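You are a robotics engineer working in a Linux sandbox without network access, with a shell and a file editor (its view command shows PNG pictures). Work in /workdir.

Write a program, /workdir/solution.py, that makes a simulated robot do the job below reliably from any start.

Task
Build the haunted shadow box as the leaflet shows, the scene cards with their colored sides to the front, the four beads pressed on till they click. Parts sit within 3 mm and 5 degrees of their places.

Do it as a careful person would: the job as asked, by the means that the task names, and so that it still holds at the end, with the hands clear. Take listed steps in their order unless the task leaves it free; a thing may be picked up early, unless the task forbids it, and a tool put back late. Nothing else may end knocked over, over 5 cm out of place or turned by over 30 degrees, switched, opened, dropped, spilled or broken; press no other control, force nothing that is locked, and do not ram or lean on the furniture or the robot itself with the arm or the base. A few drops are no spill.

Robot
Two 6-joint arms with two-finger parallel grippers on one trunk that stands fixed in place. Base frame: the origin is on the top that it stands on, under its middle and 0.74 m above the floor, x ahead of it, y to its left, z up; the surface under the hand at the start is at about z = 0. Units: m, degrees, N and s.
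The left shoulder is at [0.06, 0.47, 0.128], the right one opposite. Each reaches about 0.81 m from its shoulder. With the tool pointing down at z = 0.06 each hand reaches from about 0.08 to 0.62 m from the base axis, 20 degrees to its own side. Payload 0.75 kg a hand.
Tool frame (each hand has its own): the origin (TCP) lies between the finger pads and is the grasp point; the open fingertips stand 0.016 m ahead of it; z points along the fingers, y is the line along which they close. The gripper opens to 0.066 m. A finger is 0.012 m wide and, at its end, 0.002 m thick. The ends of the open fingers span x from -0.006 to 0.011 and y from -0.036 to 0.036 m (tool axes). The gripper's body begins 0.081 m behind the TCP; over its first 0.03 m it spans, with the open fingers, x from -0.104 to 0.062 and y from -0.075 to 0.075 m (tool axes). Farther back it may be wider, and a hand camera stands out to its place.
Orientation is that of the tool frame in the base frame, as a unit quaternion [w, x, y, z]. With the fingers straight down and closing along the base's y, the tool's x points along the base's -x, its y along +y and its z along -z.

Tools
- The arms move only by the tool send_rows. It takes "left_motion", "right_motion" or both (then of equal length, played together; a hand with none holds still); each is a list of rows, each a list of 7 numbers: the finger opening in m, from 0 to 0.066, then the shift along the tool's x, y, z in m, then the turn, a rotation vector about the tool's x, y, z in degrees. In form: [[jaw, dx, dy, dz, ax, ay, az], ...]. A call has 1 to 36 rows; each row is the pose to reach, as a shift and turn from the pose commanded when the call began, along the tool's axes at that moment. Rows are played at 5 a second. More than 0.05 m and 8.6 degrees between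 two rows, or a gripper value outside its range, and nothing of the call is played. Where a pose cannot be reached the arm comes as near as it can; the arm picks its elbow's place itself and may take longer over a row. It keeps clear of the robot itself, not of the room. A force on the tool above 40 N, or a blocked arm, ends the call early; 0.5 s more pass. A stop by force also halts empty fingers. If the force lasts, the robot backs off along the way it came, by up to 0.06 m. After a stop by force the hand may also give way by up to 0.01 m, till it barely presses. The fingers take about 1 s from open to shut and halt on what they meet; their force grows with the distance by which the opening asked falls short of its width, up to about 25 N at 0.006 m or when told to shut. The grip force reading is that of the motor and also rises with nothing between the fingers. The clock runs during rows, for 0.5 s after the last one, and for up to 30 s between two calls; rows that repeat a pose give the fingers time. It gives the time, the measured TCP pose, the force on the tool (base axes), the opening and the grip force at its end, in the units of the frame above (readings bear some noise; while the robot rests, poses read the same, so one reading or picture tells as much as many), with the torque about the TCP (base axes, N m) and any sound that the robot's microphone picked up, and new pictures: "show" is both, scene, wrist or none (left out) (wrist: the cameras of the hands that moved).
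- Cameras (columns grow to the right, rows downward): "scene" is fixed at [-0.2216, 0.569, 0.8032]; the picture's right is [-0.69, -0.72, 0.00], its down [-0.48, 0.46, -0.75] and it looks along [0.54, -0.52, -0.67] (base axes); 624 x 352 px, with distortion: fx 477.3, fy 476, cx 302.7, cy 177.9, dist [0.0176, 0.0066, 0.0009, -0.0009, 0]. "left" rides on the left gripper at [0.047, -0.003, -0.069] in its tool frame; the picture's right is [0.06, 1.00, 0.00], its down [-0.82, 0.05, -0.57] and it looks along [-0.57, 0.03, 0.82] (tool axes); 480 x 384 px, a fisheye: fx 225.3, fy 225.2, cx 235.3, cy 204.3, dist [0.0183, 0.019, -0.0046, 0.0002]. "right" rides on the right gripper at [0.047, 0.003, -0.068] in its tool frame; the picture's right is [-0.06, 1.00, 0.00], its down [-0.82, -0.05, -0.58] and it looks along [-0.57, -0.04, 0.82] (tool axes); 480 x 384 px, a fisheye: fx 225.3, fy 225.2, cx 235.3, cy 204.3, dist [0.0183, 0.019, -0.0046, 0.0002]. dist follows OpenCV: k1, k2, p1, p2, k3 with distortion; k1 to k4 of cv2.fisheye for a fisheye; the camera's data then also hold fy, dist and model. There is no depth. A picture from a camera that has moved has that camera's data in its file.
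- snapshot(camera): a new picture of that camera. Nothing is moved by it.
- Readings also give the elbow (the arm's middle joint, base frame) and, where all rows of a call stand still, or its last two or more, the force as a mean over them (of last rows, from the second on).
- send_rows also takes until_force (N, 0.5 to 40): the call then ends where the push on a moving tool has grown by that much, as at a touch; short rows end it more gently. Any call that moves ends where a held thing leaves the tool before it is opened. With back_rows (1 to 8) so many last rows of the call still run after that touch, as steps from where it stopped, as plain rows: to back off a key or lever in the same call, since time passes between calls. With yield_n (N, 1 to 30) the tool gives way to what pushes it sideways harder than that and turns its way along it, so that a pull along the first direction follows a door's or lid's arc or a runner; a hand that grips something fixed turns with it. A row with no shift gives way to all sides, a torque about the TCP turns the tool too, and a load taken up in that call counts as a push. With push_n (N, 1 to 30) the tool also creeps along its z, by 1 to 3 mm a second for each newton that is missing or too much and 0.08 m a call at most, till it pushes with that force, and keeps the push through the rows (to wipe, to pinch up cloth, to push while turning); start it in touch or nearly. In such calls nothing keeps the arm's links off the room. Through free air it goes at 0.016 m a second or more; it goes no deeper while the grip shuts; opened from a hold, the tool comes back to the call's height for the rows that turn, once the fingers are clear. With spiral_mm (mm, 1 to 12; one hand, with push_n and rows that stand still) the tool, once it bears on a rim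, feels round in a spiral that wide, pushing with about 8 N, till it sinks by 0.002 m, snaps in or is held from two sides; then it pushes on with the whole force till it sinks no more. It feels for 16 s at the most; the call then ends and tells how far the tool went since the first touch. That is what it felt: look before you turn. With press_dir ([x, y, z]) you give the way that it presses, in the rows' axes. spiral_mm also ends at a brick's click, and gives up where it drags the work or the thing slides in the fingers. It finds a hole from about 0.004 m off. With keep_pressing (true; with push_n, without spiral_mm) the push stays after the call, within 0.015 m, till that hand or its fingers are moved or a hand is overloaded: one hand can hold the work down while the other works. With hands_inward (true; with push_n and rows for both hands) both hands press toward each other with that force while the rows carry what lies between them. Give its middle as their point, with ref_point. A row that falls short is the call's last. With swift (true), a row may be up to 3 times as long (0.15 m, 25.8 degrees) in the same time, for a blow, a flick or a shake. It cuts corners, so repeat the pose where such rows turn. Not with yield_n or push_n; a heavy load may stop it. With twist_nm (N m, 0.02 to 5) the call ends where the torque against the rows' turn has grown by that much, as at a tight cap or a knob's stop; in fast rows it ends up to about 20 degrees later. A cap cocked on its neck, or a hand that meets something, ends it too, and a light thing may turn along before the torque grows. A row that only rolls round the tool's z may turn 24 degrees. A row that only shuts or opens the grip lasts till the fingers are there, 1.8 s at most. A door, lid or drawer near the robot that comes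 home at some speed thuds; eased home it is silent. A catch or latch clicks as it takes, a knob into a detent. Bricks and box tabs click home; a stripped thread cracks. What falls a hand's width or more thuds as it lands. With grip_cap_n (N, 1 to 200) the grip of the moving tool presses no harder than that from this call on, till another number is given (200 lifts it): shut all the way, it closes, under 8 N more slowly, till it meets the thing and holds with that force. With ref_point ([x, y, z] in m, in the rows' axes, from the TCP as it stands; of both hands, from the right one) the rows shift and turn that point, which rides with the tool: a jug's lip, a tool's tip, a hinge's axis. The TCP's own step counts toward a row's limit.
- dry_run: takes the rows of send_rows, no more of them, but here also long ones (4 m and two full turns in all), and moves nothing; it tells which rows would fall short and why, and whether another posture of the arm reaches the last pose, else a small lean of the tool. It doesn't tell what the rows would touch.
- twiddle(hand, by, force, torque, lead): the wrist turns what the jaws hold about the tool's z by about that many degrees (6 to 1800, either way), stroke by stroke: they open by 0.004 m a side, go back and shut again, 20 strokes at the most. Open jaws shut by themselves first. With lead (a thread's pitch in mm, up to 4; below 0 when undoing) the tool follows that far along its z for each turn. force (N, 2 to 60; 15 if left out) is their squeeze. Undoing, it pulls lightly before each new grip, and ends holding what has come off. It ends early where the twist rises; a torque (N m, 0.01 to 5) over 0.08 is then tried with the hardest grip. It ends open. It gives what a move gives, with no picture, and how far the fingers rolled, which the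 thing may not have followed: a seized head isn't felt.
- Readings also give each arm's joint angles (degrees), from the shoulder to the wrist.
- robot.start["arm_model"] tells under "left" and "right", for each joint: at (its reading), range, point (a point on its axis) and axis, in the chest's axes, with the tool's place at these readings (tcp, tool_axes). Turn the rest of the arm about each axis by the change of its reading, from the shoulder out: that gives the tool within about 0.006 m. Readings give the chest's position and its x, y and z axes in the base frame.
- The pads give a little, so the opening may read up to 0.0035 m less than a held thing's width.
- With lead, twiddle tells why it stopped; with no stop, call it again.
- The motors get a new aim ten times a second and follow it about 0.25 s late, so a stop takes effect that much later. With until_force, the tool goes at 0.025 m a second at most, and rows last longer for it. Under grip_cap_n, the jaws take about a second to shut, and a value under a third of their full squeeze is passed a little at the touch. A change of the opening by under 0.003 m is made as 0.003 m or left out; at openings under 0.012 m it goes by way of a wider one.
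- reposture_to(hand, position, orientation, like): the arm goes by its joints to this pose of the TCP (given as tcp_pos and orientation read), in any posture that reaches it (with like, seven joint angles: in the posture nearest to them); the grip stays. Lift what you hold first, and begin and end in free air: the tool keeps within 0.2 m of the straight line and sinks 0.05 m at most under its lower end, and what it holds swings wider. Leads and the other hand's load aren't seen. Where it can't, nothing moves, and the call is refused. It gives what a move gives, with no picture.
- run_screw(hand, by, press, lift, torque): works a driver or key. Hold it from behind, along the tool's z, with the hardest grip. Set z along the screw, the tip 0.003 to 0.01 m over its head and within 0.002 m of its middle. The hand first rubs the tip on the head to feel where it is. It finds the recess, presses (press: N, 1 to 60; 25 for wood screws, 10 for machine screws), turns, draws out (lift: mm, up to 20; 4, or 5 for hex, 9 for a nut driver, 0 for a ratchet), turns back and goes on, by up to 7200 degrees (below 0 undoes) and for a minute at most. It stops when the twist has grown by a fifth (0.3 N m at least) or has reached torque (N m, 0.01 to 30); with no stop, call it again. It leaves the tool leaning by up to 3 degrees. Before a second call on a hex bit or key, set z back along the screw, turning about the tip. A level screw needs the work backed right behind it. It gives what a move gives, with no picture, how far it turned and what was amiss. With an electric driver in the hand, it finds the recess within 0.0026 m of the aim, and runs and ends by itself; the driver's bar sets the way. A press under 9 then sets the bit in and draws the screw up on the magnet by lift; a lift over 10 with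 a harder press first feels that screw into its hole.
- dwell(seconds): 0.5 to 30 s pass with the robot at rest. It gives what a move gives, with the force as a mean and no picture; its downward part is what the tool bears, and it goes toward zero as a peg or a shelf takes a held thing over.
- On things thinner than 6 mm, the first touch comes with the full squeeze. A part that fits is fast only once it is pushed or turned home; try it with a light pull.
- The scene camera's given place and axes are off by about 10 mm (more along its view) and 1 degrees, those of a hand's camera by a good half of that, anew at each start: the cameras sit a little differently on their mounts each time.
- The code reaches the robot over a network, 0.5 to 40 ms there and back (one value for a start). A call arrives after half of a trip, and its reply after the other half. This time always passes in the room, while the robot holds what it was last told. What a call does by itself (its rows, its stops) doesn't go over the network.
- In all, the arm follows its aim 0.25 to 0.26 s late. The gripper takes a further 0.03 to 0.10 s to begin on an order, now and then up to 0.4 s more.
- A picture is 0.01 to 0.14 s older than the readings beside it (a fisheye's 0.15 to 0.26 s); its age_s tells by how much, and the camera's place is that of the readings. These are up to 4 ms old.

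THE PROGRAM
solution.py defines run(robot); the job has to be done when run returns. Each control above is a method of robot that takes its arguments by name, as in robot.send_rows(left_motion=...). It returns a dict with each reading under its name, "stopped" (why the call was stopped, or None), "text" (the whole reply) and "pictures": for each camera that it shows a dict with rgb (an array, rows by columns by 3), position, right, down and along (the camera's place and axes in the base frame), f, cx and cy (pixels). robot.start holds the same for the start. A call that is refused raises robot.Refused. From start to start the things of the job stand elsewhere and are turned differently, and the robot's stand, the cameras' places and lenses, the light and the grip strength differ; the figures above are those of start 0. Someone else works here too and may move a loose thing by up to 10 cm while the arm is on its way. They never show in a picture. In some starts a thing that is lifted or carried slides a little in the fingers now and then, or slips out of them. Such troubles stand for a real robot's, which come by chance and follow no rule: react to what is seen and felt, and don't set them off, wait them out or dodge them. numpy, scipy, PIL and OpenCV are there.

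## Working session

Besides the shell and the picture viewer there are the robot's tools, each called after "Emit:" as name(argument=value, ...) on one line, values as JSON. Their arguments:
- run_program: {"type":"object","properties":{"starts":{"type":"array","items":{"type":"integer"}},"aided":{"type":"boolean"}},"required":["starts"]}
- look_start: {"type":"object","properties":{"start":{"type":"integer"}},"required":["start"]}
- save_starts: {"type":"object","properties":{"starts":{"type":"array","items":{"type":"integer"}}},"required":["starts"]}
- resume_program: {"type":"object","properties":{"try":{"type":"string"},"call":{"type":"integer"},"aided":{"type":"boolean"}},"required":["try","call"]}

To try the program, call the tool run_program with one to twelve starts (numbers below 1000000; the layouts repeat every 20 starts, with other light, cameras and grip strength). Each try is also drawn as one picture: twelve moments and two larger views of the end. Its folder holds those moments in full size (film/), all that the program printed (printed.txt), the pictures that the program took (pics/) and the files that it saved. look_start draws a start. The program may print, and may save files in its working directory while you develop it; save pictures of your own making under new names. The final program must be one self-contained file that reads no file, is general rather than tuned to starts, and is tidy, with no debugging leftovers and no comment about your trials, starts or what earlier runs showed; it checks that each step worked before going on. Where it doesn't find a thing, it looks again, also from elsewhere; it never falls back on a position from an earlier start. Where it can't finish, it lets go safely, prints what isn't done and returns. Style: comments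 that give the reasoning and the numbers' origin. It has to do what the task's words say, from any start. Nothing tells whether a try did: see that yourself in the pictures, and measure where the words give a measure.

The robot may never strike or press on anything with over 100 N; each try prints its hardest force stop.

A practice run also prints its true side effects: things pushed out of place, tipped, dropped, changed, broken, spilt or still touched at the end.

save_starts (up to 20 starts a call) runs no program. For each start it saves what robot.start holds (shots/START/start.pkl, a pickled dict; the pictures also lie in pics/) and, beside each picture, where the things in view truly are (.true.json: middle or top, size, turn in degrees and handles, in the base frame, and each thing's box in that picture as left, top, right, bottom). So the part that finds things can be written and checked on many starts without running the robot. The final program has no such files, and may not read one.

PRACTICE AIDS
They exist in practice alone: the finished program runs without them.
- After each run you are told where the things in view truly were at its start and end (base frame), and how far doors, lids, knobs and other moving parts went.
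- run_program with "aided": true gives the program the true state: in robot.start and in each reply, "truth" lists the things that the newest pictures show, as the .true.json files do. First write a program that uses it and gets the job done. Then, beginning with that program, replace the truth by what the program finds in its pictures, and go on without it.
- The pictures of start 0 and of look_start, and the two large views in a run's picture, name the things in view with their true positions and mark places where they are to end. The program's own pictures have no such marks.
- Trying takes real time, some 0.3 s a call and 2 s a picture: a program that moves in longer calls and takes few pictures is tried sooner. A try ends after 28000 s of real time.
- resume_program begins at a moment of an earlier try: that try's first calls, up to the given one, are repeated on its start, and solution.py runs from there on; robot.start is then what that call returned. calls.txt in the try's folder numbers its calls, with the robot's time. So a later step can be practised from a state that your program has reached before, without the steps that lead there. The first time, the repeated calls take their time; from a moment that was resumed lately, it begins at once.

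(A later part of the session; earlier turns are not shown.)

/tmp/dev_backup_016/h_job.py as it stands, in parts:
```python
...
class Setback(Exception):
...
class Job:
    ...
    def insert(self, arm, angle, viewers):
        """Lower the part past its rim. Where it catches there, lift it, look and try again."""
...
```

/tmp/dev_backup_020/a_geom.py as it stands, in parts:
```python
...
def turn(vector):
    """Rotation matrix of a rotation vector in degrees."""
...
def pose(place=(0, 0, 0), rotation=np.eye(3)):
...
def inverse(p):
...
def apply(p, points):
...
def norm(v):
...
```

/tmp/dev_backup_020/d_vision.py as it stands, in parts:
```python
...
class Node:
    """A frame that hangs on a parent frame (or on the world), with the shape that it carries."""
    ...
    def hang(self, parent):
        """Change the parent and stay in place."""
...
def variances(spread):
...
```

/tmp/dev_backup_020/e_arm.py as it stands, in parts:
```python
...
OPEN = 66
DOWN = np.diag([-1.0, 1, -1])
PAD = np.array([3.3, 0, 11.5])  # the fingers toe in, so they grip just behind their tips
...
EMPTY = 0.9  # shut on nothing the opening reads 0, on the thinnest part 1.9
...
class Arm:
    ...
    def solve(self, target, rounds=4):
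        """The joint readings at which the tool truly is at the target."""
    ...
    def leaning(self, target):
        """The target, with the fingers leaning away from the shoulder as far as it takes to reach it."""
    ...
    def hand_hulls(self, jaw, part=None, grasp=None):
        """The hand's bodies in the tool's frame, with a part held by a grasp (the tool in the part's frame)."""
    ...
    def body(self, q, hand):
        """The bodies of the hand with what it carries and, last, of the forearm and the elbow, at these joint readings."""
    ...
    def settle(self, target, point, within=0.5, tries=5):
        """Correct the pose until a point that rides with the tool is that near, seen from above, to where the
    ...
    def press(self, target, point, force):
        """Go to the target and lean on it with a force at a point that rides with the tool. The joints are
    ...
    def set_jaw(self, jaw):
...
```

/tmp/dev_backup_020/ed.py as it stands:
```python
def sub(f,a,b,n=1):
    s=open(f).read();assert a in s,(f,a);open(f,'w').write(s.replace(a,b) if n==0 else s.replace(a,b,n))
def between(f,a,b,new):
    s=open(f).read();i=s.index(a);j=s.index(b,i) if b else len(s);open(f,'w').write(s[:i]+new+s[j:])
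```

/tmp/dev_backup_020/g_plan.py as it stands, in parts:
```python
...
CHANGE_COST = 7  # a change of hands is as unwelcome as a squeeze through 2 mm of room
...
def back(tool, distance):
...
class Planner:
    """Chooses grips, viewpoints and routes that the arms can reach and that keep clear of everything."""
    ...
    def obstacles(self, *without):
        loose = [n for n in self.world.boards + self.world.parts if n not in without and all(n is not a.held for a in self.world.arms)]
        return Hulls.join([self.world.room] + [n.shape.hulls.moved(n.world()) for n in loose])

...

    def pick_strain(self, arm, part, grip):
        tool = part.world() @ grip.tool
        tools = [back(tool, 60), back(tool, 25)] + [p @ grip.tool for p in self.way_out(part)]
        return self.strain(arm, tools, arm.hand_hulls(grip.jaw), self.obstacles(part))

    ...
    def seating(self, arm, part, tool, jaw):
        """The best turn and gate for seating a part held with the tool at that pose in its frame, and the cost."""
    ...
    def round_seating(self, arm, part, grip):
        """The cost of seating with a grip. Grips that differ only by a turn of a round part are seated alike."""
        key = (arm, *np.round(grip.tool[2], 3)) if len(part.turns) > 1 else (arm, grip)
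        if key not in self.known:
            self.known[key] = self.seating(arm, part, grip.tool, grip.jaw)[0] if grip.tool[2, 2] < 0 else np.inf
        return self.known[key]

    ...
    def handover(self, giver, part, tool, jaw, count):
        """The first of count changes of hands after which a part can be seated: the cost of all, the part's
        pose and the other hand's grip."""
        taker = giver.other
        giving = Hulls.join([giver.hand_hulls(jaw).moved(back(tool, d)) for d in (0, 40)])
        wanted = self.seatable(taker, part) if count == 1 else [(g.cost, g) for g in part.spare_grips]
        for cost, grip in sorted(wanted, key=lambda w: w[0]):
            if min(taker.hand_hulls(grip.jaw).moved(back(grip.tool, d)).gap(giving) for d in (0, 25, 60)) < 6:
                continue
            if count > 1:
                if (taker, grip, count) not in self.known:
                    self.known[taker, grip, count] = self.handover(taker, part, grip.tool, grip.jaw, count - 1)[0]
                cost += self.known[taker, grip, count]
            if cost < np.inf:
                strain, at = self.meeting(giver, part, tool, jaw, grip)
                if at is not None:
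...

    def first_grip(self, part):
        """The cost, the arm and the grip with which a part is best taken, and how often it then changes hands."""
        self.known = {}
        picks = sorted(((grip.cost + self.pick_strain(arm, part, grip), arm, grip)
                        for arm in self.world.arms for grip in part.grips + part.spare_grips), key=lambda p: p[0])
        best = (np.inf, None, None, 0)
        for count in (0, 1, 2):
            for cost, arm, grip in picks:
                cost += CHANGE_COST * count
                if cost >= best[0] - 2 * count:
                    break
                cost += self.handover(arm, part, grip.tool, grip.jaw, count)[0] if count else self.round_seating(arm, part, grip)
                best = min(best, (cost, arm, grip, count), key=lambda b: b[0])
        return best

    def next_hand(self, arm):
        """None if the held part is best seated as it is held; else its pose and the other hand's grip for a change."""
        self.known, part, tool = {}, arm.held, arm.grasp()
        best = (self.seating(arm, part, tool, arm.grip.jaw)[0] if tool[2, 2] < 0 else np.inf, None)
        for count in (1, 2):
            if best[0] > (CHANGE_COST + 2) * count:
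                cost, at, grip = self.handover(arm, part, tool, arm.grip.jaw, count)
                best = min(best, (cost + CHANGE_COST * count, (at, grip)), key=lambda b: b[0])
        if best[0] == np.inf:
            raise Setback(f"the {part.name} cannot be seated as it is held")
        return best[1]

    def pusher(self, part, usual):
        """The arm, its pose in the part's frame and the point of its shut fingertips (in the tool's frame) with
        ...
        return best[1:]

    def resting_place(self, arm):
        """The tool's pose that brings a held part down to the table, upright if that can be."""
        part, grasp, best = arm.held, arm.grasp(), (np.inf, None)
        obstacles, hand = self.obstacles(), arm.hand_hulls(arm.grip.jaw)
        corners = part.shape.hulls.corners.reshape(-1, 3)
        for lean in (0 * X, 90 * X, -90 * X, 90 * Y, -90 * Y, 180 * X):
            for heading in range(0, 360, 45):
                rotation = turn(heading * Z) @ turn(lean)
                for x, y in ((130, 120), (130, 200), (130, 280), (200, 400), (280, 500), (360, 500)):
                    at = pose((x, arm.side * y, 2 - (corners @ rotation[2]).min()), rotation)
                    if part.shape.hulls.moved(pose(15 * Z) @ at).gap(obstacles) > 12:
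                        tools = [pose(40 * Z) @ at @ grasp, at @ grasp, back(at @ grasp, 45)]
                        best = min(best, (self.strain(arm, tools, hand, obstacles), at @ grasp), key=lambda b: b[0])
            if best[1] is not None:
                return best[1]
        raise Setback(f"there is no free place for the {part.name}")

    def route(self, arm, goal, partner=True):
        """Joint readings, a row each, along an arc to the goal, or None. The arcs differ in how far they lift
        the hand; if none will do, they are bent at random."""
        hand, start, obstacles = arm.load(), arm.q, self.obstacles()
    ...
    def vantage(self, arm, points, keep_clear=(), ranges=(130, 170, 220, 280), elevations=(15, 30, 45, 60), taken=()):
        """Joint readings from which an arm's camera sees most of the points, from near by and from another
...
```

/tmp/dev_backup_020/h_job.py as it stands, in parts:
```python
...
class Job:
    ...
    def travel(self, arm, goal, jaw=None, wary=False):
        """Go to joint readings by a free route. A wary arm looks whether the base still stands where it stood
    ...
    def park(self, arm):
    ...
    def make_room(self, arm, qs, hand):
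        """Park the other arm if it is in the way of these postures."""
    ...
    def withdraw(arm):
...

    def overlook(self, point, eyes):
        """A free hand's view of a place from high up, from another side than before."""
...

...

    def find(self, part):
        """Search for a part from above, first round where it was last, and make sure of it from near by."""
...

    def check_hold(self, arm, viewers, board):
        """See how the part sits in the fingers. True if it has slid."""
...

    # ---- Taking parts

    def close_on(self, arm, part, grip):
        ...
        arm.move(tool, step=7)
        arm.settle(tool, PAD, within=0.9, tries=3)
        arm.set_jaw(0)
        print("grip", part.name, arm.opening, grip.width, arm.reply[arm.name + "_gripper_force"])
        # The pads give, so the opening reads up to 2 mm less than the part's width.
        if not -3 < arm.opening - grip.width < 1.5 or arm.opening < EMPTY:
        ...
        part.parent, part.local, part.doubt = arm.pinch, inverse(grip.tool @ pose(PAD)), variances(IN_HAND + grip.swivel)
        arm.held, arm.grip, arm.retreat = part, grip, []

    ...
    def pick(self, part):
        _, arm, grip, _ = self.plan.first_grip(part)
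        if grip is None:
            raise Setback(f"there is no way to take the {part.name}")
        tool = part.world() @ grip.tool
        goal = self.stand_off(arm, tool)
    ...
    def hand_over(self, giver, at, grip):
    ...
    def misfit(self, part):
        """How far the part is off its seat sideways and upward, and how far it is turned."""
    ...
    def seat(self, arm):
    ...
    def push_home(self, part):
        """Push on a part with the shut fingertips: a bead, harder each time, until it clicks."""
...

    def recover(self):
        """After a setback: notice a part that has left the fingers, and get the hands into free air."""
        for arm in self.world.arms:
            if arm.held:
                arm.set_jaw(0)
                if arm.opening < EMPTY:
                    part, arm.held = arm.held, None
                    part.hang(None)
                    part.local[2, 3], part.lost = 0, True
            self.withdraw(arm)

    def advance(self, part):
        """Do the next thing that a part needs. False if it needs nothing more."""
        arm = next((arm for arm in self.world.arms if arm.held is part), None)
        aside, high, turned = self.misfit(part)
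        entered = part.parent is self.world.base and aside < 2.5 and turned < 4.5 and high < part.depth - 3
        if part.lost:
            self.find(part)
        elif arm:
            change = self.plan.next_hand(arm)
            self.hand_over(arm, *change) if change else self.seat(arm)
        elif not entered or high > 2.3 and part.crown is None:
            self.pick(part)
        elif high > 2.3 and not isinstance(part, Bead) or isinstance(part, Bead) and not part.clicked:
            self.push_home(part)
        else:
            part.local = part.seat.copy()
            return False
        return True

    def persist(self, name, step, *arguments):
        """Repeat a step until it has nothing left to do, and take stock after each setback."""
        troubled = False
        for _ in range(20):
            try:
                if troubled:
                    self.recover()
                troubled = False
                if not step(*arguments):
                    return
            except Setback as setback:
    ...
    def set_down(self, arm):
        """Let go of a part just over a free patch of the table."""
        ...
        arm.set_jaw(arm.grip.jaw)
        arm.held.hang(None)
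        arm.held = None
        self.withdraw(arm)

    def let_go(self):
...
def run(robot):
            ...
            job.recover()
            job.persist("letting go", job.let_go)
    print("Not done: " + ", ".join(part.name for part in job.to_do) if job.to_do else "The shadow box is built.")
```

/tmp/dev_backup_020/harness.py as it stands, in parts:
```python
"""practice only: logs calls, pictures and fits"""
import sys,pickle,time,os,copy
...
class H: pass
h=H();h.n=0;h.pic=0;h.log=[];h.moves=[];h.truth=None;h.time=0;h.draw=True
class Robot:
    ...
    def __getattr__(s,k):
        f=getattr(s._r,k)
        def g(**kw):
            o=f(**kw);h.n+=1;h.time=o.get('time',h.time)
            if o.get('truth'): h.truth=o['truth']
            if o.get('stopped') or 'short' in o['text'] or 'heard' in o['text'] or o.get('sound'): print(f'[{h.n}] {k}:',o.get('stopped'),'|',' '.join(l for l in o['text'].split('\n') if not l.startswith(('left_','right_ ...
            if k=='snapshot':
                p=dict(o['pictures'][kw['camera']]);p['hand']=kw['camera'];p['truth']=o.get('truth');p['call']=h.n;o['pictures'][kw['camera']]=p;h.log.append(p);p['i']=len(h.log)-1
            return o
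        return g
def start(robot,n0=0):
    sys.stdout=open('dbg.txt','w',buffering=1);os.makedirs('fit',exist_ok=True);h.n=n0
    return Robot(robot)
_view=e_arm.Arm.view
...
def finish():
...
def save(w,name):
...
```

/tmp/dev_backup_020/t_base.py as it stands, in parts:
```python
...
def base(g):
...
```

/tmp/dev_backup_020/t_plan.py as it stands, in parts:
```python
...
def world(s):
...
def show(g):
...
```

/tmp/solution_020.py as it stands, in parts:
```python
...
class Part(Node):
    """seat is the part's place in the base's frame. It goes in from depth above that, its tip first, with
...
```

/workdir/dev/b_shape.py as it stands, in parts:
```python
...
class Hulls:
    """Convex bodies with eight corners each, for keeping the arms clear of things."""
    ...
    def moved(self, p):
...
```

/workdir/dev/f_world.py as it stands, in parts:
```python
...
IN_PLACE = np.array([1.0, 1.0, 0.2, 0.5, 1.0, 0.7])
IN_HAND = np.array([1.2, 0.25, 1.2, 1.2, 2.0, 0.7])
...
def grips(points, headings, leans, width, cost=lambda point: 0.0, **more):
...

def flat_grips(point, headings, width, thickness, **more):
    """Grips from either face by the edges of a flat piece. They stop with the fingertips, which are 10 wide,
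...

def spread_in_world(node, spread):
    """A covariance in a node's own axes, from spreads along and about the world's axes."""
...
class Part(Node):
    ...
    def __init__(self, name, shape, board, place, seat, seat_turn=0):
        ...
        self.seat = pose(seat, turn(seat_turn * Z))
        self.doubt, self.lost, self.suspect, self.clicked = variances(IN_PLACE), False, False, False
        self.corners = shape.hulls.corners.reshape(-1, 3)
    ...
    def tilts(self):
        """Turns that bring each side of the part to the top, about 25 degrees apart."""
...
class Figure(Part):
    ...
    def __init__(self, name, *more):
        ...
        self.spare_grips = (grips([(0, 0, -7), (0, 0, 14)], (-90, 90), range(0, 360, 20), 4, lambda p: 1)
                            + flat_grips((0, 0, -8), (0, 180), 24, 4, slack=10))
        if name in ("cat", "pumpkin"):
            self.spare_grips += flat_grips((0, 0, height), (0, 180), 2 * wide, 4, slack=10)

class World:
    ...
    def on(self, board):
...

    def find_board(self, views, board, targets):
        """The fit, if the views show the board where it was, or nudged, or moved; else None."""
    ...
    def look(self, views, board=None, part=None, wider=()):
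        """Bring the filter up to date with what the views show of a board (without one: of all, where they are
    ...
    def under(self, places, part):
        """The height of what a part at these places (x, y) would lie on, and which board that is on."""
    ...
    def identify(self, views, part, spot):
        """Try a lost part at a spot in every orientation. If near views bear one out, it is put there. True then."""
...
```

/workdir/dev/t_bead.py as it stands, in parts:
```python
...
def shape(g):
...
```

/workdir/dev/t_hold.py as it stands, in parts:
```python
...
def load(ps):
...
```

```bash
cd /workdir/dev; python3 - <<'E'
from ed import *
between('f_world.py','def flat_grips','def spread_in_world','''def flat_grips(point, width, thickness):
    """Grips from either face by the side edges of a flat figure. The fingertips, which are 10 wide, are
    brought to 3 over what it lies on and then sink."""
    found = []
    for slant in range(-45, 46, 15):
        sin, cos = np.sin(np.radians(abs(slant))), np.cos(np.radians(slant))
        deep = (thickness / 2 - 3 - 5 * sin) / cos - (FINGER[0, 2] - PAD[2])
        found += grips([point], (0, 180), (90 + slant, -90 - slant), width, lambda p: (slant / 15) ** 2,
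                       slack=10, deep=deep, by_edges=True, sink=3 / cos)
    return found


''')
sub('f_world.py','flat_grips((0, 0, -8), (0, 180), 24, 4, slack=10))','flat_grips((0, 0, -8), 24, 4))')
sub('f_world.py','flat_grips((0, 0, height), (0, 180), 2 * wide, 4, slack=10)','flat_grips((0, 0, height), 2 * wide, 4)')
sub('f_world.py','self.doubt, self.lost, self.suspect, self.clicked = variances(IN_PLACE), False, False, False','self.doubt, self.lost, self.clicked, self.setbacks = variances(IN_PLACE), False, False, 0')
# planner
sub('g_plan.py','''        loose = [n for n in self.world.boards + self.world.parts if n not in without and all(n is not a.held for a in self.world.arms)]''','''        loose = [n for n in self.world.things if n not in without and all(n is not a.held for a in self.world.arms)]''')
sub('g_plan.py','[(g.cost, g) for g in part.spare_grips]','[(g.cost, g) for g in part.spare_grips if not g.sink]')
between('g_plan.py','    def first_grip','    def pusher','''    def first_grip(self, part):
        """The cost, the arm and the grip with which a part is best taken, and how often it then changes hands.
        If no grip leads to its seat, any will do: it can be set down the handier way up."""
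        self.known = {}
        picks = sorted(((grip.cost + self.pick_strain(arm, part, grip), arm, grip)
                        for arm in self.world.arms for grip in part.grips + part.spare_grips), key=lambda p: p[0])
        best = (np.inf, *picks[0][1:], 0) if picks[0][0] < np.inf else (np.inf, None, None, 0)
        for count in (0, 1, 2):
            for cost, arm, grip in picks:
                cost += CHANGE_COST * count
                if cost >= best[0] - 2 * count:
                    break
                cost += self.handover(arm, part, grip.tool, grip.jaw, count)[0] if count else self.round_seating(arm, part, grip)
                best = min(best, (cost, arm, grip, count), key=lambda b: b[0])
        return best

    def next_hand(self, arm):
        """What it costs to seat the held part, and None if that is best done as it is held; else its pose
        and the other hand's grip for a change."""
        self.known, part, tool = {}, arm.held, arm.grasp()
        best = (arm.grip.cost * bool(arm.grip.sink) + self.seating(arm, part, tool, arm.grip.jaw)[0] if tool[2, 2] < 0 else np.inf, None)
        for count in (1, 2):
            if best[0] > (CHANGE_COST + 2) * count:
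                cost, at, grip = self.handover(arm, part, tool, arm.grip.jaw, count)
                best = min(best, (cost + CHANGE_COST * count, (at, grip)), key=lambda b: b[0])
        return best

''')
sub('g_plan.py','arm.grip.cost * bool(arm.grip.sink) + self.seating','self.seating')
between('g_plan.py','    def resting_place','    def route','''    def resting_place(self, arm):
        """The tool's pose that brings a held part down to a free patch of the table, the handiest way up
        that can be reached."""
        part, grasp, best = arm.held, arm.grasp(), (np.inf, None)
        obstacles, hand = self.obstacles(), arm.hand_hulls(arm.grip.jaw)
        for rest in [*part.rests, *part.tilts()]:
            for heading in range(0, 360, 45):
                for spin in part.turns if rest.any() else [0]:
                    rotation = turn(heading * Z) @ turn(rest) @ turn(spin * Z)
                    for x, y in ((130, 120), (130, 200), (130, 280), (200, 400), (280, 500), (360, 500)):
                        at = pose((x, arm.side * y, 2 - (part.corners @ rotation[2]).min()), rotation)
                        tools = [at @ grasp, pose(40 * Z) @ at @ grasp, back(at @ grasp, 45)]
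                        strain = self.strain(arm, tools, hand, obstacles) if tools[0][2, 2] < -0.3 else np.inf
                        if strain < best[0] and part.shape.hulls.moved(pose(15 * Z) @ at).gap(obstacles) > 12:
                            best = (strain, at @ grasp)
            if best[1] is not None:
                return best[1]
        raise Setback(f"there is no free place for the {part.name}")

''')
# job
between('h_job.py','    def overlook','    def find_board','''    def overlook(self, point, eyes, size=120, ranges=(320,)):
        """A free hand's view from above of a place of that size, from another side than before."""
        points = point + np.array([(x, y, 0) for x in (-1, 0, 1) for y in (-1, 0, 1)]) * size / 2
        for arm in sorted((arm for arm in self.world.arms if not arm.held), key=lambda a: norm(a.shoulder - point)):
            self.park(arm.other)
            goal = self.plan.vantage(arm, points, [Hulls(box(point - size / 2, point + size / 2))], ranges, (45, 60, 80), eyes)
            if goal is not None:
                self.travel(arm, goal, OPEN)
                eyes.append(arm.camera.world()[:3, 3])
                return self.world.views(arm)
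        return []

''')
between('h_job.py','    def find(self','    def check_hold','''    def still(self, *arguments):
        """Such a view, fixed in the world so that it keeps its worth when the hand has gone on."""
        views = self.overlook(*arguments)
        for view in views:
            self.world.look([view])
            view.camera = Node("camera", view.camera.world())
        return views

    def find(self, part):
        """Search for a part from high up, first round where it was last and then ever farther off, and make
        sure of each likely spot from near by."""
        w, last, checked = self.world, apply(part.world(), part.middle) * [1, 1, 0] + BOARD * Z, []
        part.parent, part.local = None, pose(last)
        try:
            for middle in [last] + [last + 190 * turn(angle * Z) @ X for angle in (180, 120, 240, 60, 300, 0)]:
                eyes, views = [], []
                for count in (2, 1) if middle is last else (2,):
                    views += [view for _ in range(count) for view in self.still(middle, eyes)]
                    spots = w.spots(views, part, middle, 150) if views else []
                    for spot in [s for s in spots if all(norm(s - c) > part.size / 2 for c in checked)][:2]:
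                        ranges, sides = np.array([110, 150, 200]) + 0.6 * part.size, []
                        near = [view for _ in range(2) for view in self.still(spot, sides, part.size, ranges)]
                        if near and w.identify(near, part, spot):
                            return
                        checked.append(spot)
        finally:
            if part.lost:
                part.local = pose(last - part.middle)
        raise Setback(f"the {part.name} cannot be found")

''')
between('h_job.py','    # ---- Taking parts','    # ---- Taking parts','''    def examine(self, arm):
        """Find out anew how a part sits in the fingers: up in free air, where the other hand sees all of it."""
        part, watcher = arm.held, arm.other
        goal = arm.solve(arm.leaning(pose((220, 120 * arm.side, 310), DOWN)))
        self.make_room(arm, [goal], arm.load())
        self.travel(arm, goal)
        arm.pinch.local, part.doubt = pose(PAD), variances(IN_HAND)
        points = apply(part.world(), part.shape.at[::len(part.shape.at) // 25])
        goal = self.plan.vantage(watcher, points, [arm.body(arm.q, arm.load())], elevations=(-15, 0, 15, 30), taken=self.eyes)
        if goal is not None:
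            self.travel(watcher, goal, OPEN)
        self.check_hold(arm, [watcher, arm], None)
        part.setbacks = 0

''')
sub('h_job.py','''        arm.settle(tool, PAD, within=0.9, tries=3)
        arm.set_jaw(0)''','''        arm.settle(tool, PAD, within=0.9, tries=3)
        if grip.sink:
            arm.press(back(tool, -grip.sink), PAD, 2 * tool[:3, 2])
        arm.set_jaw(0)''')
sub('h_job.py','''        if grip is None:
            raise Setback(f"there is no way to take the {part.name}")''','''        if grip is None:
            part.lost = True
            raise Setback(f"there is no way to take the {part.name}")''')
sub('h_job.py','''        arm.held, arm.grip, arm.retreat = part, grip, []''','''        arm.held, arm.grip, arm.retreat, part.setbacks = part, grip, [], 0''')
between('h_job.py','    def recover(self','    def persist','''    def recover(self):
        """After a setback: notice a part that has left the fingers, and get the hands into free air."""
        for arm in self.world.arms:
            if arm.held:
                arm.set_jaw(0)
                arm.held.setbacks += 1
                if arm.opening < EMPTY:
                    arm.held.hang(None)
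                    arm.held.lost, arm.held = True, None
            self.withdraw(arm)

    def carry_on(self, arm):
        """Do the next thing for a part in the hand. After repeated setbacks, or before giving up on a grip,
        make sure that it is held as thought."""
        cost, change = self.plan.next_hand(arm)
        if arm.held.setbacks >= (2 if cost < np.inf else 1):
            self.examine(arm)
        elif cost == np.inf:
            self.set_down(arm)
        elif change:
            self.hand_over(arm, *change)
        else:
            self.seat(arm)

    def advance(self, part):
        """Do the next thing that a part needs. False if it needs nothing more."""
        arm = next((arm for arm in self.world.arms if arm.held is part), None)
        aside, high, turned = self.misfit(part)
        entered = part.parent is self.world.base and aside < 2.5 and turned < 4.5 and high < part.depth - 3
        if part.lost:
            self.find(part)
        elif arm:
            self.carry_on(arm)
        elif not entered or high > 2.3 and part.crown is None:
            self.pick(part)
        elif high > 2.3 and not isinstance(part, Bead) or isinstance(part, Bead) and not part.clicked:
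            self.push_home(part)
        else:
            part.local = part.seat.copy()
            return False
        return True

''')
sub('h_job.py','''        arm.held.hang(None)
        arm.held = None
        self.withdraw(arm)
''','''        arm.held.hang(None)
        arm.held.doubt, arm.held = variances(2 * IN_HAND), None
        self.withdraw(arm)
''')
E
cat > t_lie.py <<'E'
"""plan picks for parts lying about: t_lie.py starts names n"""
import sys,time
from t_plan import *
rng=np.random.default_rng(int(sys.argv[4]) if len(sys.argv)>4 else 0)
for s in eval(sys.argv[1]):
    w=world(s);P=Planner(w)
    for part in w.parts:
        if any(k in part.name for k in sys.argv[2].split(',')):
            home=part.world()[:3,3];seat=(w.base.local@part.seat)[:3,3]
            for rest in part.rests:
              for _ in range(int(sys.argv[3])):
                for _ in range(200):
                    c=home+(seat-home)*rng.uniform(0,1.1)+rng.normal(size=3)*40
                    R=turn(rng.uniform(0,360)*Z)@turn(rest);h,b=w.under(c[None,:2],part)
                    foot=R@part.middle;foot[2]=(part.corners@R[2]).min()
                    part.parent=None;part.local=pose(np.r_[c[:2],h[0]]-foot,R)
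                    if part.shape.hulls.moved(part.local).gap(P.obstacles(part))>-.5: break
                t=time.time();cost,arm,g,how=P.first_grip(part)
                print(s,f'{part.name:8s}',rest,'at',(inverse(w.base.local)@part.local)[:3,3].round(),'h',h[0],'->',how,f'{cost:5.1f}',arm and arm.name,show(g),f'{time.time()-t:.1f}s',flush=True)
        part.parent,part.local=w.base,part.seat.copy()
E
export OMP_NUM_THREADS=1; (timeout 570 python3 t_lie.py '[3]' ghost,cat 3 > /tmp/o1.txt 2>&1 &  timeout 570 python3 t_lie.py '[5]' pump,bat 3 > /tmp/o2.txt 2>&1; wait); cat /tmp/o1.txt /tmp/o2.txt | sed 's/  */ /g' | cut -c1-150
```

```text
Traceback (most recent call last):
 File "/workdir/dev/t_lie.py", line 3, in <module>
 from t_plan import *
 File "/workdir/dev/t_plan.py", line 2, in <module>
 from g_plan import *
 File "/workdir/dev/g_plan.py", line 1, in <module>
 from f_world import *
 File "/workdir/dev/f_world.py", line 81, in <module>
 class Candle(Part):
 File "/workdir/dev/f_world.py", line 84, in Candle
 spare_grips = grips([(0, 0, 15)], range(0, 360, 20), (-60, -50, -40, 40, 50, 60), 36)
TypeError: 'list' object is not callable
Traceback (most recent call last):
 File "/workdir/dev/t_lie.py", line 3, in <module>
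 from t_plan import *
 File "/workdir/dev/t_plan.py", line 2, in <module>
 from g_plan import *
 File "/workdir/dev/g_plan.py", line 1, in <module>
 from f_world import *
 File "/workdir/dev/f_world.py", line 81, in <module>
 class Candle(Part):
 File "/workdir/dev/f_world.py", line 84, in Candle
 spare_grips = grips([(0, 0, 15)], range(0, 360, 20), (-60, -50, -40, 40, 50, 60), 36)
TypeError: 'list' object is not callable
```

```bash
cd /workdir/dev; sed -i -E 's/([ (+=])grips\(/\1grips_at(/g' f_world.py; grep -c "grips_at(" f_world.py; export OMP_NUM_THREADS=1; (timeout 570 python3 t_lie.py '[3]' ghost,cat 3 > /tmp/o1.txt 2>&1 &  timeout 570 python3 t_lie.py '[5]' pump,bat 3 > /tmp/o2.txt 2>&1; wait); cat /tmp/o1.txt /tmp/o2.txt | sed 's/  */ /g; s/\.\([] ]\)/\1/g; s/ x\[.*\]//' | cut -c1-150
```

```text
16
3 ghost [ 0 90 0] at [-91 -62 24] h 22.0 -> 0 inf None None 0.5s
3 ghost [ 0 90 0] at [ -80 -236 21] h 19.0 -> 2 28.8 right pad[-8 0 -3.4] z[ 8.7 -0 -5 ] 2.6s
3 ghost [ 0 90 0] at [ -3 -300 21] h 19.0 -> 1 16.3 right pad[-6.2 0 -8 ] z[10 -0 -0] 1.9s
3 ghost [0 0 0] at [-107 -174 33] h 19.0 -> 2 22.1 right pad[ 0 0 14] z[-0 -2.6 -9.7] 6.8s
3 ghost [0 0 0] at [-89 -35 36] h 22.0 -> 1 28.8 right pad[8.2 0 0.2] z[-7.1 0 -7.1] 1.8s
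3 ghost [0 0 0] at [ -98 -171 33] h 19.0 -> 0 6.1 right pad[ 2.1 0 21.6] z[ 5.3 0 -8.5] 1.2s
3 ghost [90 0 0] at [ -4 119 20] h 0.0 -> 0 inf None None 0.8s
3 ghost [90 0 0] at [-48 -28 157] h 137.0 -> 1 15.5 right pad[ 0 0 -7] z[ 0 -6.4 7.7] 4.3s
3 ghost [90 0 0] at [ -14 -201 39] h 19.0 -> 1 19.6 right pad[ 0 0 -7] z[-0 -9.8 -1.7] 1.4s
3 ghost [180 0 0] at [-128 20 40] h 0.0 -> 1 14.5 right pad[ 0 0 -7] z[-0 -3.4 9.4] 1.9s
3 ghost [180 0 0] at [-20 38 177] h 137.0 -> 1 14.6 left pad[ 0 0 -7] z[-0 3.4 9.4] 4.5s
3 ghost [180 0 0] at [-70 109 40] h 0.0 -> 0 inf None None 0.4s
3 cat [ 0 90 0] at [ -40 -163 21] h 19.0 -> 0 7.8 right pad[-8 0 34.6] z[ 8.7 0 -5 ] 0.4s
3 cat [ 0 90 0] at [ -61 -118 21] h 19.0 -> 0 7.8 right pad[-8 0 34.6] z[ 8.7 0 -5 ] 0.4s
3 cat [ 0 90 0] at [ -61 -164 21] h 19.0 -> 2 25.5 right pad[-8 0 25.4] z[8.7 0 5 ] 1.6s
3 cat [0 0 0] at [ -70 -206 33] h 19.0 -> 0 2.8 right pad[ 0 0 30] z[ 3.4 -0 -9.4] 0.6s
3 cat [0 0 0] at [-76 -28 36] h 22.0 -> 2 22.8 right pad[ 8 -0 34.6] z[-8.7 0 -5 ] 1.4s
3 cat [0 0 0] at [ -43 -230 33] h 19.0 -> 0 2.8 right pad[ 0 0 30] z[ 3.4 -0 -9.4] 0.6s
3 cat [90 0 0] at [ -11 -177 34] h 19.0 -> 2 24.4 right pad[ 0 0 14] z[ 0 -9.8 1.7] 1.3s
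3 cat [90 0 0] at [-174 -111 15] h 0.0 -> 2 23.9 right pad[ 0 0 14] z[-0 -9.8 -1.7] 1.4s
3 cat [90 0 0] at [ -3 -190 34] h 19.0 -> 2 24.1 right pad[ 0 0 14] z[ 0 -9.8 1.7] 1.1s
3 cat [180 0 0] at [-46 1 180] h 137.0 -> 1 18.9 left pad[ -8.2 0 -16.2] z[ 7.1 -0 7.1] 0.8s
3 cat [180 0 0] at [ -71 -182 62] h 19.0 -> 0 inf right pad[ 0 0 -7] z[ 0 -0 10] 1.1s
3 cat [180 0 0] at [ -81 -125 62] h 19.0 -> 0 inf right pad[ 0 0 14] z[0 6.4 7.7] 0.8s
5 pumpkin [ 0 90 0] at [-74 -18 139] h 137.0 -> 1 15.6 right pad[-6.2 0 -8 ] z[10 0 -0] 2.5s
5 pumpkin [ 0 90 0] at [ -44 -162 21] h 19.0 -> 1 16.3 right pad[ -7.3 0 -10 ] z[9.7 0 2.6] 2.0s
5 pumpkin [ 0 90 0] at [ 41 -194 21] h 19.0 -> 1 15.5 right pad[-6.2 0 -8 ] z[10 -0 -0] 0.8s
5 pumpkin [0 0 0] at [ -77 -140 33] h 19.0 -> 2 22.0 right pad[ 0 0 14] z[-0 -7.1 -7.1] 3.1s
5 pumpkin [0 0 0] at [-77 -50 36] h 22.0 -> 2 24.8 right pad[ 8 -0 18.6] z[-8.7 0 -5 ] 1.7s
5 pumpkin [0 0 0] at [ -68 -122 14] h 0.0 -> 0 12.8 right pad[ 0 0 14] z[ 5.3 0 -8.5] 1.0s
5 pumpkin [90 0 0] at [-15 79 157] h 137.0 -> 1 14.5 left pad[ 0 0 -7] z[ 0 -6.4 7.7] 3.3s
5 pumpkin [90 0 0] at [-104 -32 42] h 22.0 -> 1 14.7 right pad[ 0 0 -7] z[ 0 -6.4 7.7] 1.8s
5 pumpkin [90 0 0] at [-37 -26 157] h 137.0 -> 1 14.5 right pad[ 0 0 -7] z[ 0 -6.4 7.7] 3.0s
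5 pumpkin [180 0 0] at [-19 -9 172] h 137.0 -> 1 13.6 right pad[ 0 0 -7] z[-0 -3.4 9.4] 4.5s
5 pumpkin [180 0 0] at [-78 51 57] h 22.0 -> 1 16.5 right pad[ 0 0 14] z[-0 -6.4 7.7] 1.3s
5 pumpkin [180 0 0] at [ -24 -125 35] h 0.0 -> 1 22.1 right pad[ 8.2 0 -16.2] z[-7.1 0 7.1] 0.7s
5 bat [ 0 90 0] at [ -1 -195 21] h 19.0 -> 1 11.4 right pad[-6.2 0 -8 ] z[10 0 -0] 0.7s
5 bat [ 0 90 0] at [ 17 -207 21] h 19.0 -> 1 11.4 right pad[-6.2 0 -8 ] z[10 0 -0] 0.8s
5 bat [ 0 90 0] at [ -35 -299 21] h 19.0 -> 1 11.5 right pad[-6.2 0 -8 ] z[10 -0 -0] 0.6s
5 bat [0 0 0] at [ -61 -186 33] h 19.0 -> 0 1.0 right pad[ 0 0 14] z[ 0 0 -10] 0.4s
5 bat [0 0 0] at [ -34 -367 33] h 19.0 -> 0 1.0 right pad[ 0 0 14] z[ 0 2.6 -9.7] 0.4s
5 bat [0 0 0] at [ 14 -234 33] h 19.0 -> 0 0.9 right pad[ 0 0 14] z[ 0 2.6 -9.7] 0.4s
5 bat [90 0 0] at [ -5 -51 166] h 137.0 -> 1 11.6 right pad[ 0 0 -7] z[ 0 -6.4 7.7] 0.7s
5 bat [90 0 0] at [-128 -176 29] h 0.0 -> 1 12.5 right pad[ 0 0 -7] z[ 0 -8.7 5 ] 1.2s
5 bat [90 0 0] at [ 32 -268 48] h 19.0 -> 1 13.2 right pad[ 0 0 -7] z[ 0 -8.7 5 ] 0.6s
5 bat [180 0 0] at [ -45 -278 48] h 19.0 -> 1 10.0 right pad[ 0 0 -7] z[ 0 -0 10] 0.5s
5 bat [180 0 0] at [ -45 -188 48] h 19.0 -> 1 9.9 right pad[ 0 0 -7] z[ 0 -0 10] 0.5s
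5 bat [180 0 0] at [ -41 -233 48] h 19.0 -> 1 9.9 right pad[ 0 0 -7] z[ 0 0 10] 0.5s
```

```bash
cd /workdir/dev; python3 - <<'E'
from ed import *
sub('g_plan.py','''    def pick_strain(self, arm, part, grip):
''','''    def pick_strain(self, arm, part, grip):
        if grip.sink and abs(part.world()[2, 0]) < 0.85:
            return np.inf
''')
sub('harness.py','''        def g(**kw):
            o=f(**kw);''','''        def g(**kw):
            fake=False
            for a in (h.world.arms if h.world and k=='send_rows' else ()):
                rows=kw.get(a.name+'_motion')
                if rows and a.held and len(rows)>8 and h.travelling and h.drops.get(a.held,0)>0 and h.rng.random()<.7:
                    h.drops[a.held]-=1;j=int(h.rng.integers(2,len(rows)-1));fake=True
                    kw[a.name+'_motion']=rows[:j]+[[min(.066,a.opening/1000+.02)]+r[1:] for r in rows[j:j+2]]
                    print('DROP',a.held.name,'row',j,'of',len(rows))
            o=f(**kw)
            if fake: o=dict(o);o['stopped']='dropped it (practice)'
            ''')
sub('harness.py','h.draw=True','h.draw=True;h.world=None;h.drops={};h.travelling=False')
E
cat > driver.py <<'E'
import sys; sys.path.insert(0,'/workdir/dev')
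import harness,traceback,pickle,os
import h_job
from h_job import *
h=harness.h
RESUME=None
ONLY=None   # part indices
DROPS={}    # part index: count
_install=Job.install
def install(J,part):
    w=J.world;k=w.parts.index(part)
    if not h.world: h.world=w;h.drops={w.parts[i]:n for i,n in DROPS.items()}
    if part.parent is w.base and not part.lost or ONLY and k not in ONLY: J.to_do.remove(part);return
    harness.save(w,k);print('=====',part.name)
    try: _install(J,part)
    except Setback as e:
        if not DROPS: raise
        print('FAILED',e);J.recover();J.persist('letting go',J.let_go);part.lost=True
Job.install=install
_go=Job.go_along
def go(arm,path):
    h.travelling=True
    try: _go(arm,path)
    finally: h.travelling=False
Job.go_along=staticmethod(go)
def traced(name):
    f=getattr(Job,name)
    def g(J,*a):
        t=[(x['name'],np.round(np.array(x['centre'])*1000),np.round(np.array(x['size'])*1000),x['yaw']) for x in h.truth or [] if getattr(a[0],'name','?').split()[0] in x['name']] if name=='pick' else ''
        print('STEP',name,getattr(a[0],'name',''),f'[{h.n}] pic {len(h.log)}',t if name=='pick' and a[0].was_lost else '',apply(a[0].world(),a[0].middle).round() if name=='pick' and a[0].was_lost else '')
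        if name=='find': a[0].was_lost=True
        return f(J,*a)
    setattr(Job,name,g)
Part.was_lost=False
for n in ('find','pick','hand_over','examine','set_down','shove'):
    if hasattr(Job,n): traced(n)
if RESUME: Job.prepare=lambda J: harness.load(J.world,RESUME)
if ONLY or DROPS: Job.inspect=lambda J: None
def run(robot):
    h.rng=np.random.default_rng(int(robot.start['pictures']['left']['rgb'].sum()))
    robot=harness.start(robot)
    try: h_job.run(robot)
    except Exception: traceback.print_exc(file=sys.stdout)
    harness.finish()
E
cat > use.sh <<'E'
# use.sh ONLY DROPS [RESUME]
sed "s|^ONLY=None|ONLY=$1|; s|^DROPS={}|DROPS=$2|; s|^RESUME=None|RESUME=${3:-None}|" /workdir/dev/driver.py > /workdir/solution.py
E
sed -i 's/\\|^dbg"/\\|^dbg\\|^STEP pick [a-z ]*\\[[0-9]*\\] pic [0-9]*  $"/' sum.sh; cat sum.sh; sh use.sh "[0,14,15,16]" "{0:1,14:1,15:1,16:1}"; head -9 ../solution.py | tail -4; python3 -c "import sys;sys.path.insert(0,'/workdir');import solution"
```

```text
for d in /workdir/runs/$1_start*; do echo "== $(basename $d) snaps: $(grep -c -i 'heard.*snap' $d/dbg.txt) hovers $(grep -c ^hover $d/dbg.txt)"; grep -v "^  \[\|^      \|^grip\|^hover\|^probe\|^seen\|^end\|^press\|^checkpoint\|^=====\|^rocked\|^slid\|^dbg\|^STEP pick [a-z ]*\[[0-9]*\] pic [0-9]*  $" $d/dbg.txt | cut -c1-150 | grep -v -i "heard.*snap" | head -${2:-16}; done
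RESUME=None
ONLY=[0,14,15,16]   # part indices
DROPS={0:1,14:1,15:1,16:1}    # part index: count
_install=Job.install
```

Emit:
run_program(starts=[0,1,2,3], aided=true)

```text
start 0: the program ran to its end; ended at 1718 s after 642 calls; force stops 1, the hardest at 41 N; side effects: none; picture: runs/022_start0/film.png
truly, at the start (base frame, m): shadow box base middle [0.336, -0.047, 0.073], turned -86.0 degrees; grooved wall middle [0.261, 0.33, 0.067], turned -90.0 degrees; grooved wall middle [0.385, 0.33, 0.067], turned -90.0 degrees; white scene card middle [0.371, 0.195, 0.059], turned -90.0 degrees; green scene card middle [0.231, 0.195, 0.059], turned -90.0 degrees; black scene card middle [0.415, 0.195, 0.059], turned -90.0 degrees; purple scene card middle [0.323, 0.195, 0.059], turned -90.0 degrees; blue scene card middle [0.277, 0.195, 0.059], turned -90.0 degrees; battery candle middle [0.364, -0.415, 0.041], turned -82.0 degrees; battery candle middle [0.432, -0.406, 0.041], turned -82.0 degrees; shadow box roof middle [0.372, -0.277, 0.032], turned -82.0 degrees; ghost figure middle [0.283, -0.351, 0.032], turned -82.0 degrees; pumpkin figure middle [0.266, -0.226, 0.03], turned -82.0 degrees; cat figure middle [0.275, -0.288, 0.034], turned -82.0 degrees; bat figure middle [0.292, -0.418, 0.027], turned -82.0 degrees; cap bead middle [0.217, -0.242, 0.028], turned 98.0 degrees
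truly, at the end (base frame, m): shadow box base middle [0.336, -0.047, 0.073], turned -86.0 degrees; grooved wall middle [0.261, 0.33, 0.067], turned -90.0 degrees; grooved wall middle [0.385, 0.33, 0.067], turned -90.0 degrees; white scene card middle [0.371, 0.195, 0.059], turned -90.0 degrees; green scene card middle [0.231, 0.195, 0.059], turned -90.0 degrees; black scene card middle [0.415, 0.195, 0.059], turned -90.0 degrees; purple scene card middle [0.323, 0.195, 0.059], turned -90.0 degrees; blue scene card middle [0.277, 0.195, 0.059], turned -90.0 degrees; battery candle middle [0.414, -0.01, 0.03], turned -125.0 degrees; battery candle middle [0.432, -0.406, 0.041], turned -82.0 degrees; shadow box roof middle [0.372, -0.277, 0.032], turned -82.0 degrees; ghost figure middle [0.298, -0.141, 0.024], turned 144.0 degrees; pumpkin figure middle [0.251, -0.052, 0.033], turned -86.0 degrees; cat figure middle [0.255, -0.105, 0.037], turned 95.0 degrees; bat figure middle [0.292, -0.418, 0.027], turned -82.0 degrees; cap bead middle [0.216, -0.242, 0.028], turned 98.0 degrees

start 1: the program ran to its end; ended at 800 s after 343 calls; force stops 0; side effects: none; picture: runs/022_start1/film.png
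truly, at the start (base frame, m): shadow box base middle [0.34, -0.028, 0.073], turned -97.0 degrees; grooved wall middle [0.24, 0.332, 0.067], turned -82.0 degrees; grooved wall middle [0.363, 0.349, 0.067], turned -82.0 degrees; white scene card middle [0.368, 0.213, 0.059], turned -82.0 degrees; green scene card middle [0.23, 0.194, 0.059], turned -82.0 degrees; black scene card middle [0.412, 0.22, 0.059], turned -82.0 degrees; purple scene card middle [0.321, 0.207, 0.059], turned -82.0 degrees; blue scene card middle [0.275, 0.2, 0.059], turned -82.0 degrees; battery candle middle [0.363, -0.426, 0.041], turned -82.0 degrees; battery candle middle [0.431, -0.416, 0.041], turned -82.0 degrees; shadow box roof middle [0.37, -0.288, 0.032], turned -82.0 degrees; ghost figure middle [0.282, -0.362, 0.032], turned -82.0 degrees; pumpkin figure middle [0.264, -0.237, 0.03], turned -82.0 degrees; cat figure middle [0.273, -0.299, 0.034], turned -82.0 degrees; bat figure middle [0.291, -0.429, 0.027], turned -82.0 degrees; cap bead middle [0.215, -0.253, 0.028], turned 98.0 degrees
truly, at the end (base frame, m): shadow box base middle [0.34, -0.028, 0.073], turned -97.0 degrees; grooved wall middle [0.24, 0.332, 0.067], turned -82.0 degrees; grooved wall middle [0.363, 0.349, 0.067], turned -82.0 degrees; white scene card middle [0.368, 0.213, 0.059], turned -82.0 degrees; green scene card middle [0.23, 0.194, 0.059], turned -82.0 degrees; black scene card middle [0.412, 0.22, 0.059], turned -82.0 degrees; purple scene card middle [0.321, 0.207, 0.059], turned -82.0 degrees; blue scene card middle [0.275, 0.2, 0.059], turned -82.0 degrees; battery candle middle [0.424, -0.005, 0.03], turned 163.0 degrees; battery candle middle [0.431, -0.416, 0.041], turned -82.0 degrees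; shadow box roof middle [0.37, -0.288, 0.032], turned -82.0 degrees; ghost figure middle [0.201, -0.003, 0.002], turned -94.0 degrees; pumpkin figure middle [0.256, -0.017, 0.033], turned -97.0 degrees; cat figure middle [0.25, -0.069, 0.037], turned -97.0 degrees; bat figure middle [0.291, -0.429, 0.027], turned -82.0 degrees; cap bead middle [0.215, -0.253, 0.028], turned 98.0 degrees

start 2: the program ran to its end; ended at 540 s after 251 calls; force stops 0; side effects: none; picture: runs/022_start2/film.png
truly, at the start (base frame, m): shadow box base middle [0.289, -0.036, 0.073], turned -91.0 degrees; grooved wall middle [0.261, 0.345, 0.067], turned -90.0 degrees; grooved wall middle [0.385, 0.345, 0.067], turned -90.0 degrees; white scene card middle [0.371, 0.21, 0.059], turned -90.0 degrees; green scene card middle [0.231, 0.21, 0.059], turned -90.0 degrees; black scene card middle [0.415, 0.21, 0.059], turned -90.0 degrees; purple scene card middle [0.323, 0.21, 0.059], turned -90.0 degrees; blue scene card middle [0.277, 0.21, 0.059], turned -90.0 degrees; battery candle middle [0.335, -0.422, 0.041], turned -91.0 degrees; battery candle middle [0.403, -0.424, 0.041], turned -91.0 degrees; shadow box roof middle [0.364, -0.287, 0.032], turned -91.0 degrees; ghost figure middle [0.265, -0.346, 0.032], turned -91.0 degrees; pumpkin figure middle [0.268, -0.22, 0.03], turned -91.0 degrees; cat figure middle [0.266, -0.283, 0.034], turned -91.0 degrees; bat figure middle [0.263, -0.413, 0.027], turned -91.0 degrees; cap bead middle [0.217, -0.227, 0.028], turned 89.0 degrees
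truly, at the end (base frame, m): shadow box base middle [0.289, -0.036, 0.073], turned -91.0 degrees; grooved wall middle [0.261, 0.345, 0.067], turned -90.0 degrees; grooved wall middle [0.385, 0.345, 0.067], turned -90.0 degrees; white scene card middle [0.371, 0.21, 0.059], turned -90.0 degrees; green scene card middle [0.231, 0.21, 0.059], turned -90.0 degrees; black scene card middle [0.415, 0.21, 0.059], turned -90.0 degrees; purple scene card middle [0.323, 0.21, 0.059], turned -90.0 degrees; blue scene card middle [0.277, 0.21, 0.059], turned -90.0 degrees; battery candle middle [0.369, -0.004, 0.03], turned -168.0 degrees; battery candle middle [0.403, -0.424, 0.041], turned -91.0 degrees; shadow box roof middle [0.364, -0.287, 0.032], turned -91.0 degrees; ghost figure middle [0.205, 0.017, 0.035], turned -91.0 degrees; pumpkin figure middle [0.204, -0.035, 0.033], turned -91.0 degrees; cat figure middle [0.18, -0.187, 0.011], turned 143.0 degrees; bat figure middle [0.263, -0.413, 0.027], turned -91.0 degrees; cap bead middle [0.217, -0.227, 0.028], turned 89.0 degrees

start 3: the program ran to its end; ended at 710 s after 290 calls; force stops 0; side effects: none; picture: runs/022_start3/film.png
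truly, at the start (base frame, m): shadow box base middle [0.292, -0.031, 0.073], turned -82.0 degrees; grooved wall middle [0.261, 0.33, 0.067], turned -90.0 degrees; grooved wall middle [0.385, 0.33, 0.067], turned -90.0 degrees; white scene card middle [0.371, 0.195, 0.059], turned -90.0 degrees; green scene card middle [0.231, 0.195, 0.059], turned -90.0 degrees; black scene card middle [0.415, 0.195, 0.059], turned -90.0 degrees; purple scene card middle [0.323, 0.195, 0.059], turned -90.0 degrees; blue scene card middle [0.277, 0.195, 0.059], turned -90.0 degrees; battery candle middle [0.336, -0.4, 0.041], turned -93.0 degrees; battery candle middle [0.404, -0.403, 0.041], turned -93.0 degrees; shadow box roof middle [0.369, -0.265, 0.032], turned -93.0 degrees; ghost figure middle [0.268, -0.322, 0.032], turned -93.0 degrees; pumpkin figure middle [0.274, -0.196, 0.03], turned -93.0 degrees; cat figure middle [0.271, -0.258, 0.034], turned -93.0 degrees; bat figure middle [0.265, -0.389, 0.027], turned -93.0 degrees; cap bead middle [0.223, -0.202, 0.028], turned 87.0 degrees
truly, at the end (base frame, m): shadow box base middle [0.292, -0.031, 0.073], turned -82.0 degrees; grooved wall middle [0.261, 0.33, 0.067], turned -90.0 degrees; grooved wall middle [0.385, 0.33, 0.067], turned -90.0 degrees; white scene card middle [0.371, 0.195, 0.059], turned -90.0 degrees; green scene card middle [0.231, 0.195, 0.059], turned -90.0 degrees; black scene card middle [0.415, 0.195, 0.059], turned -90.0 degrees; purple scene card middle [0.323, 0.195, 0.059], turned -90.0 degrees; blue scene card middle [0.277, 0.195, 0.059], turned -90.0 degrees; battery candle middle [0.367, 0.011, 0.03], turned 177.0 degrees; battery candle middle [0.404, -0.403, 0.041], turned -93.0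 degrees; shadow box roof middle [0.369, -0.265, 0.032], turned -93.0 degrees; ghost figure middle [0.188, -0.129, 0.015], turned 7.0 degrees; pumpkin figure middle [0.207, -0.042, 0.033], turned -82.0 degrees; cat figure middle [0.214, -0.095, 0.037], turned -81.0 degrees; bat figure middle [0.265, -0.389, 0.027], turned -93.0 degrees; cap bead middle [0.223, -0.202, 0.028], turned 87.0 degrees
```

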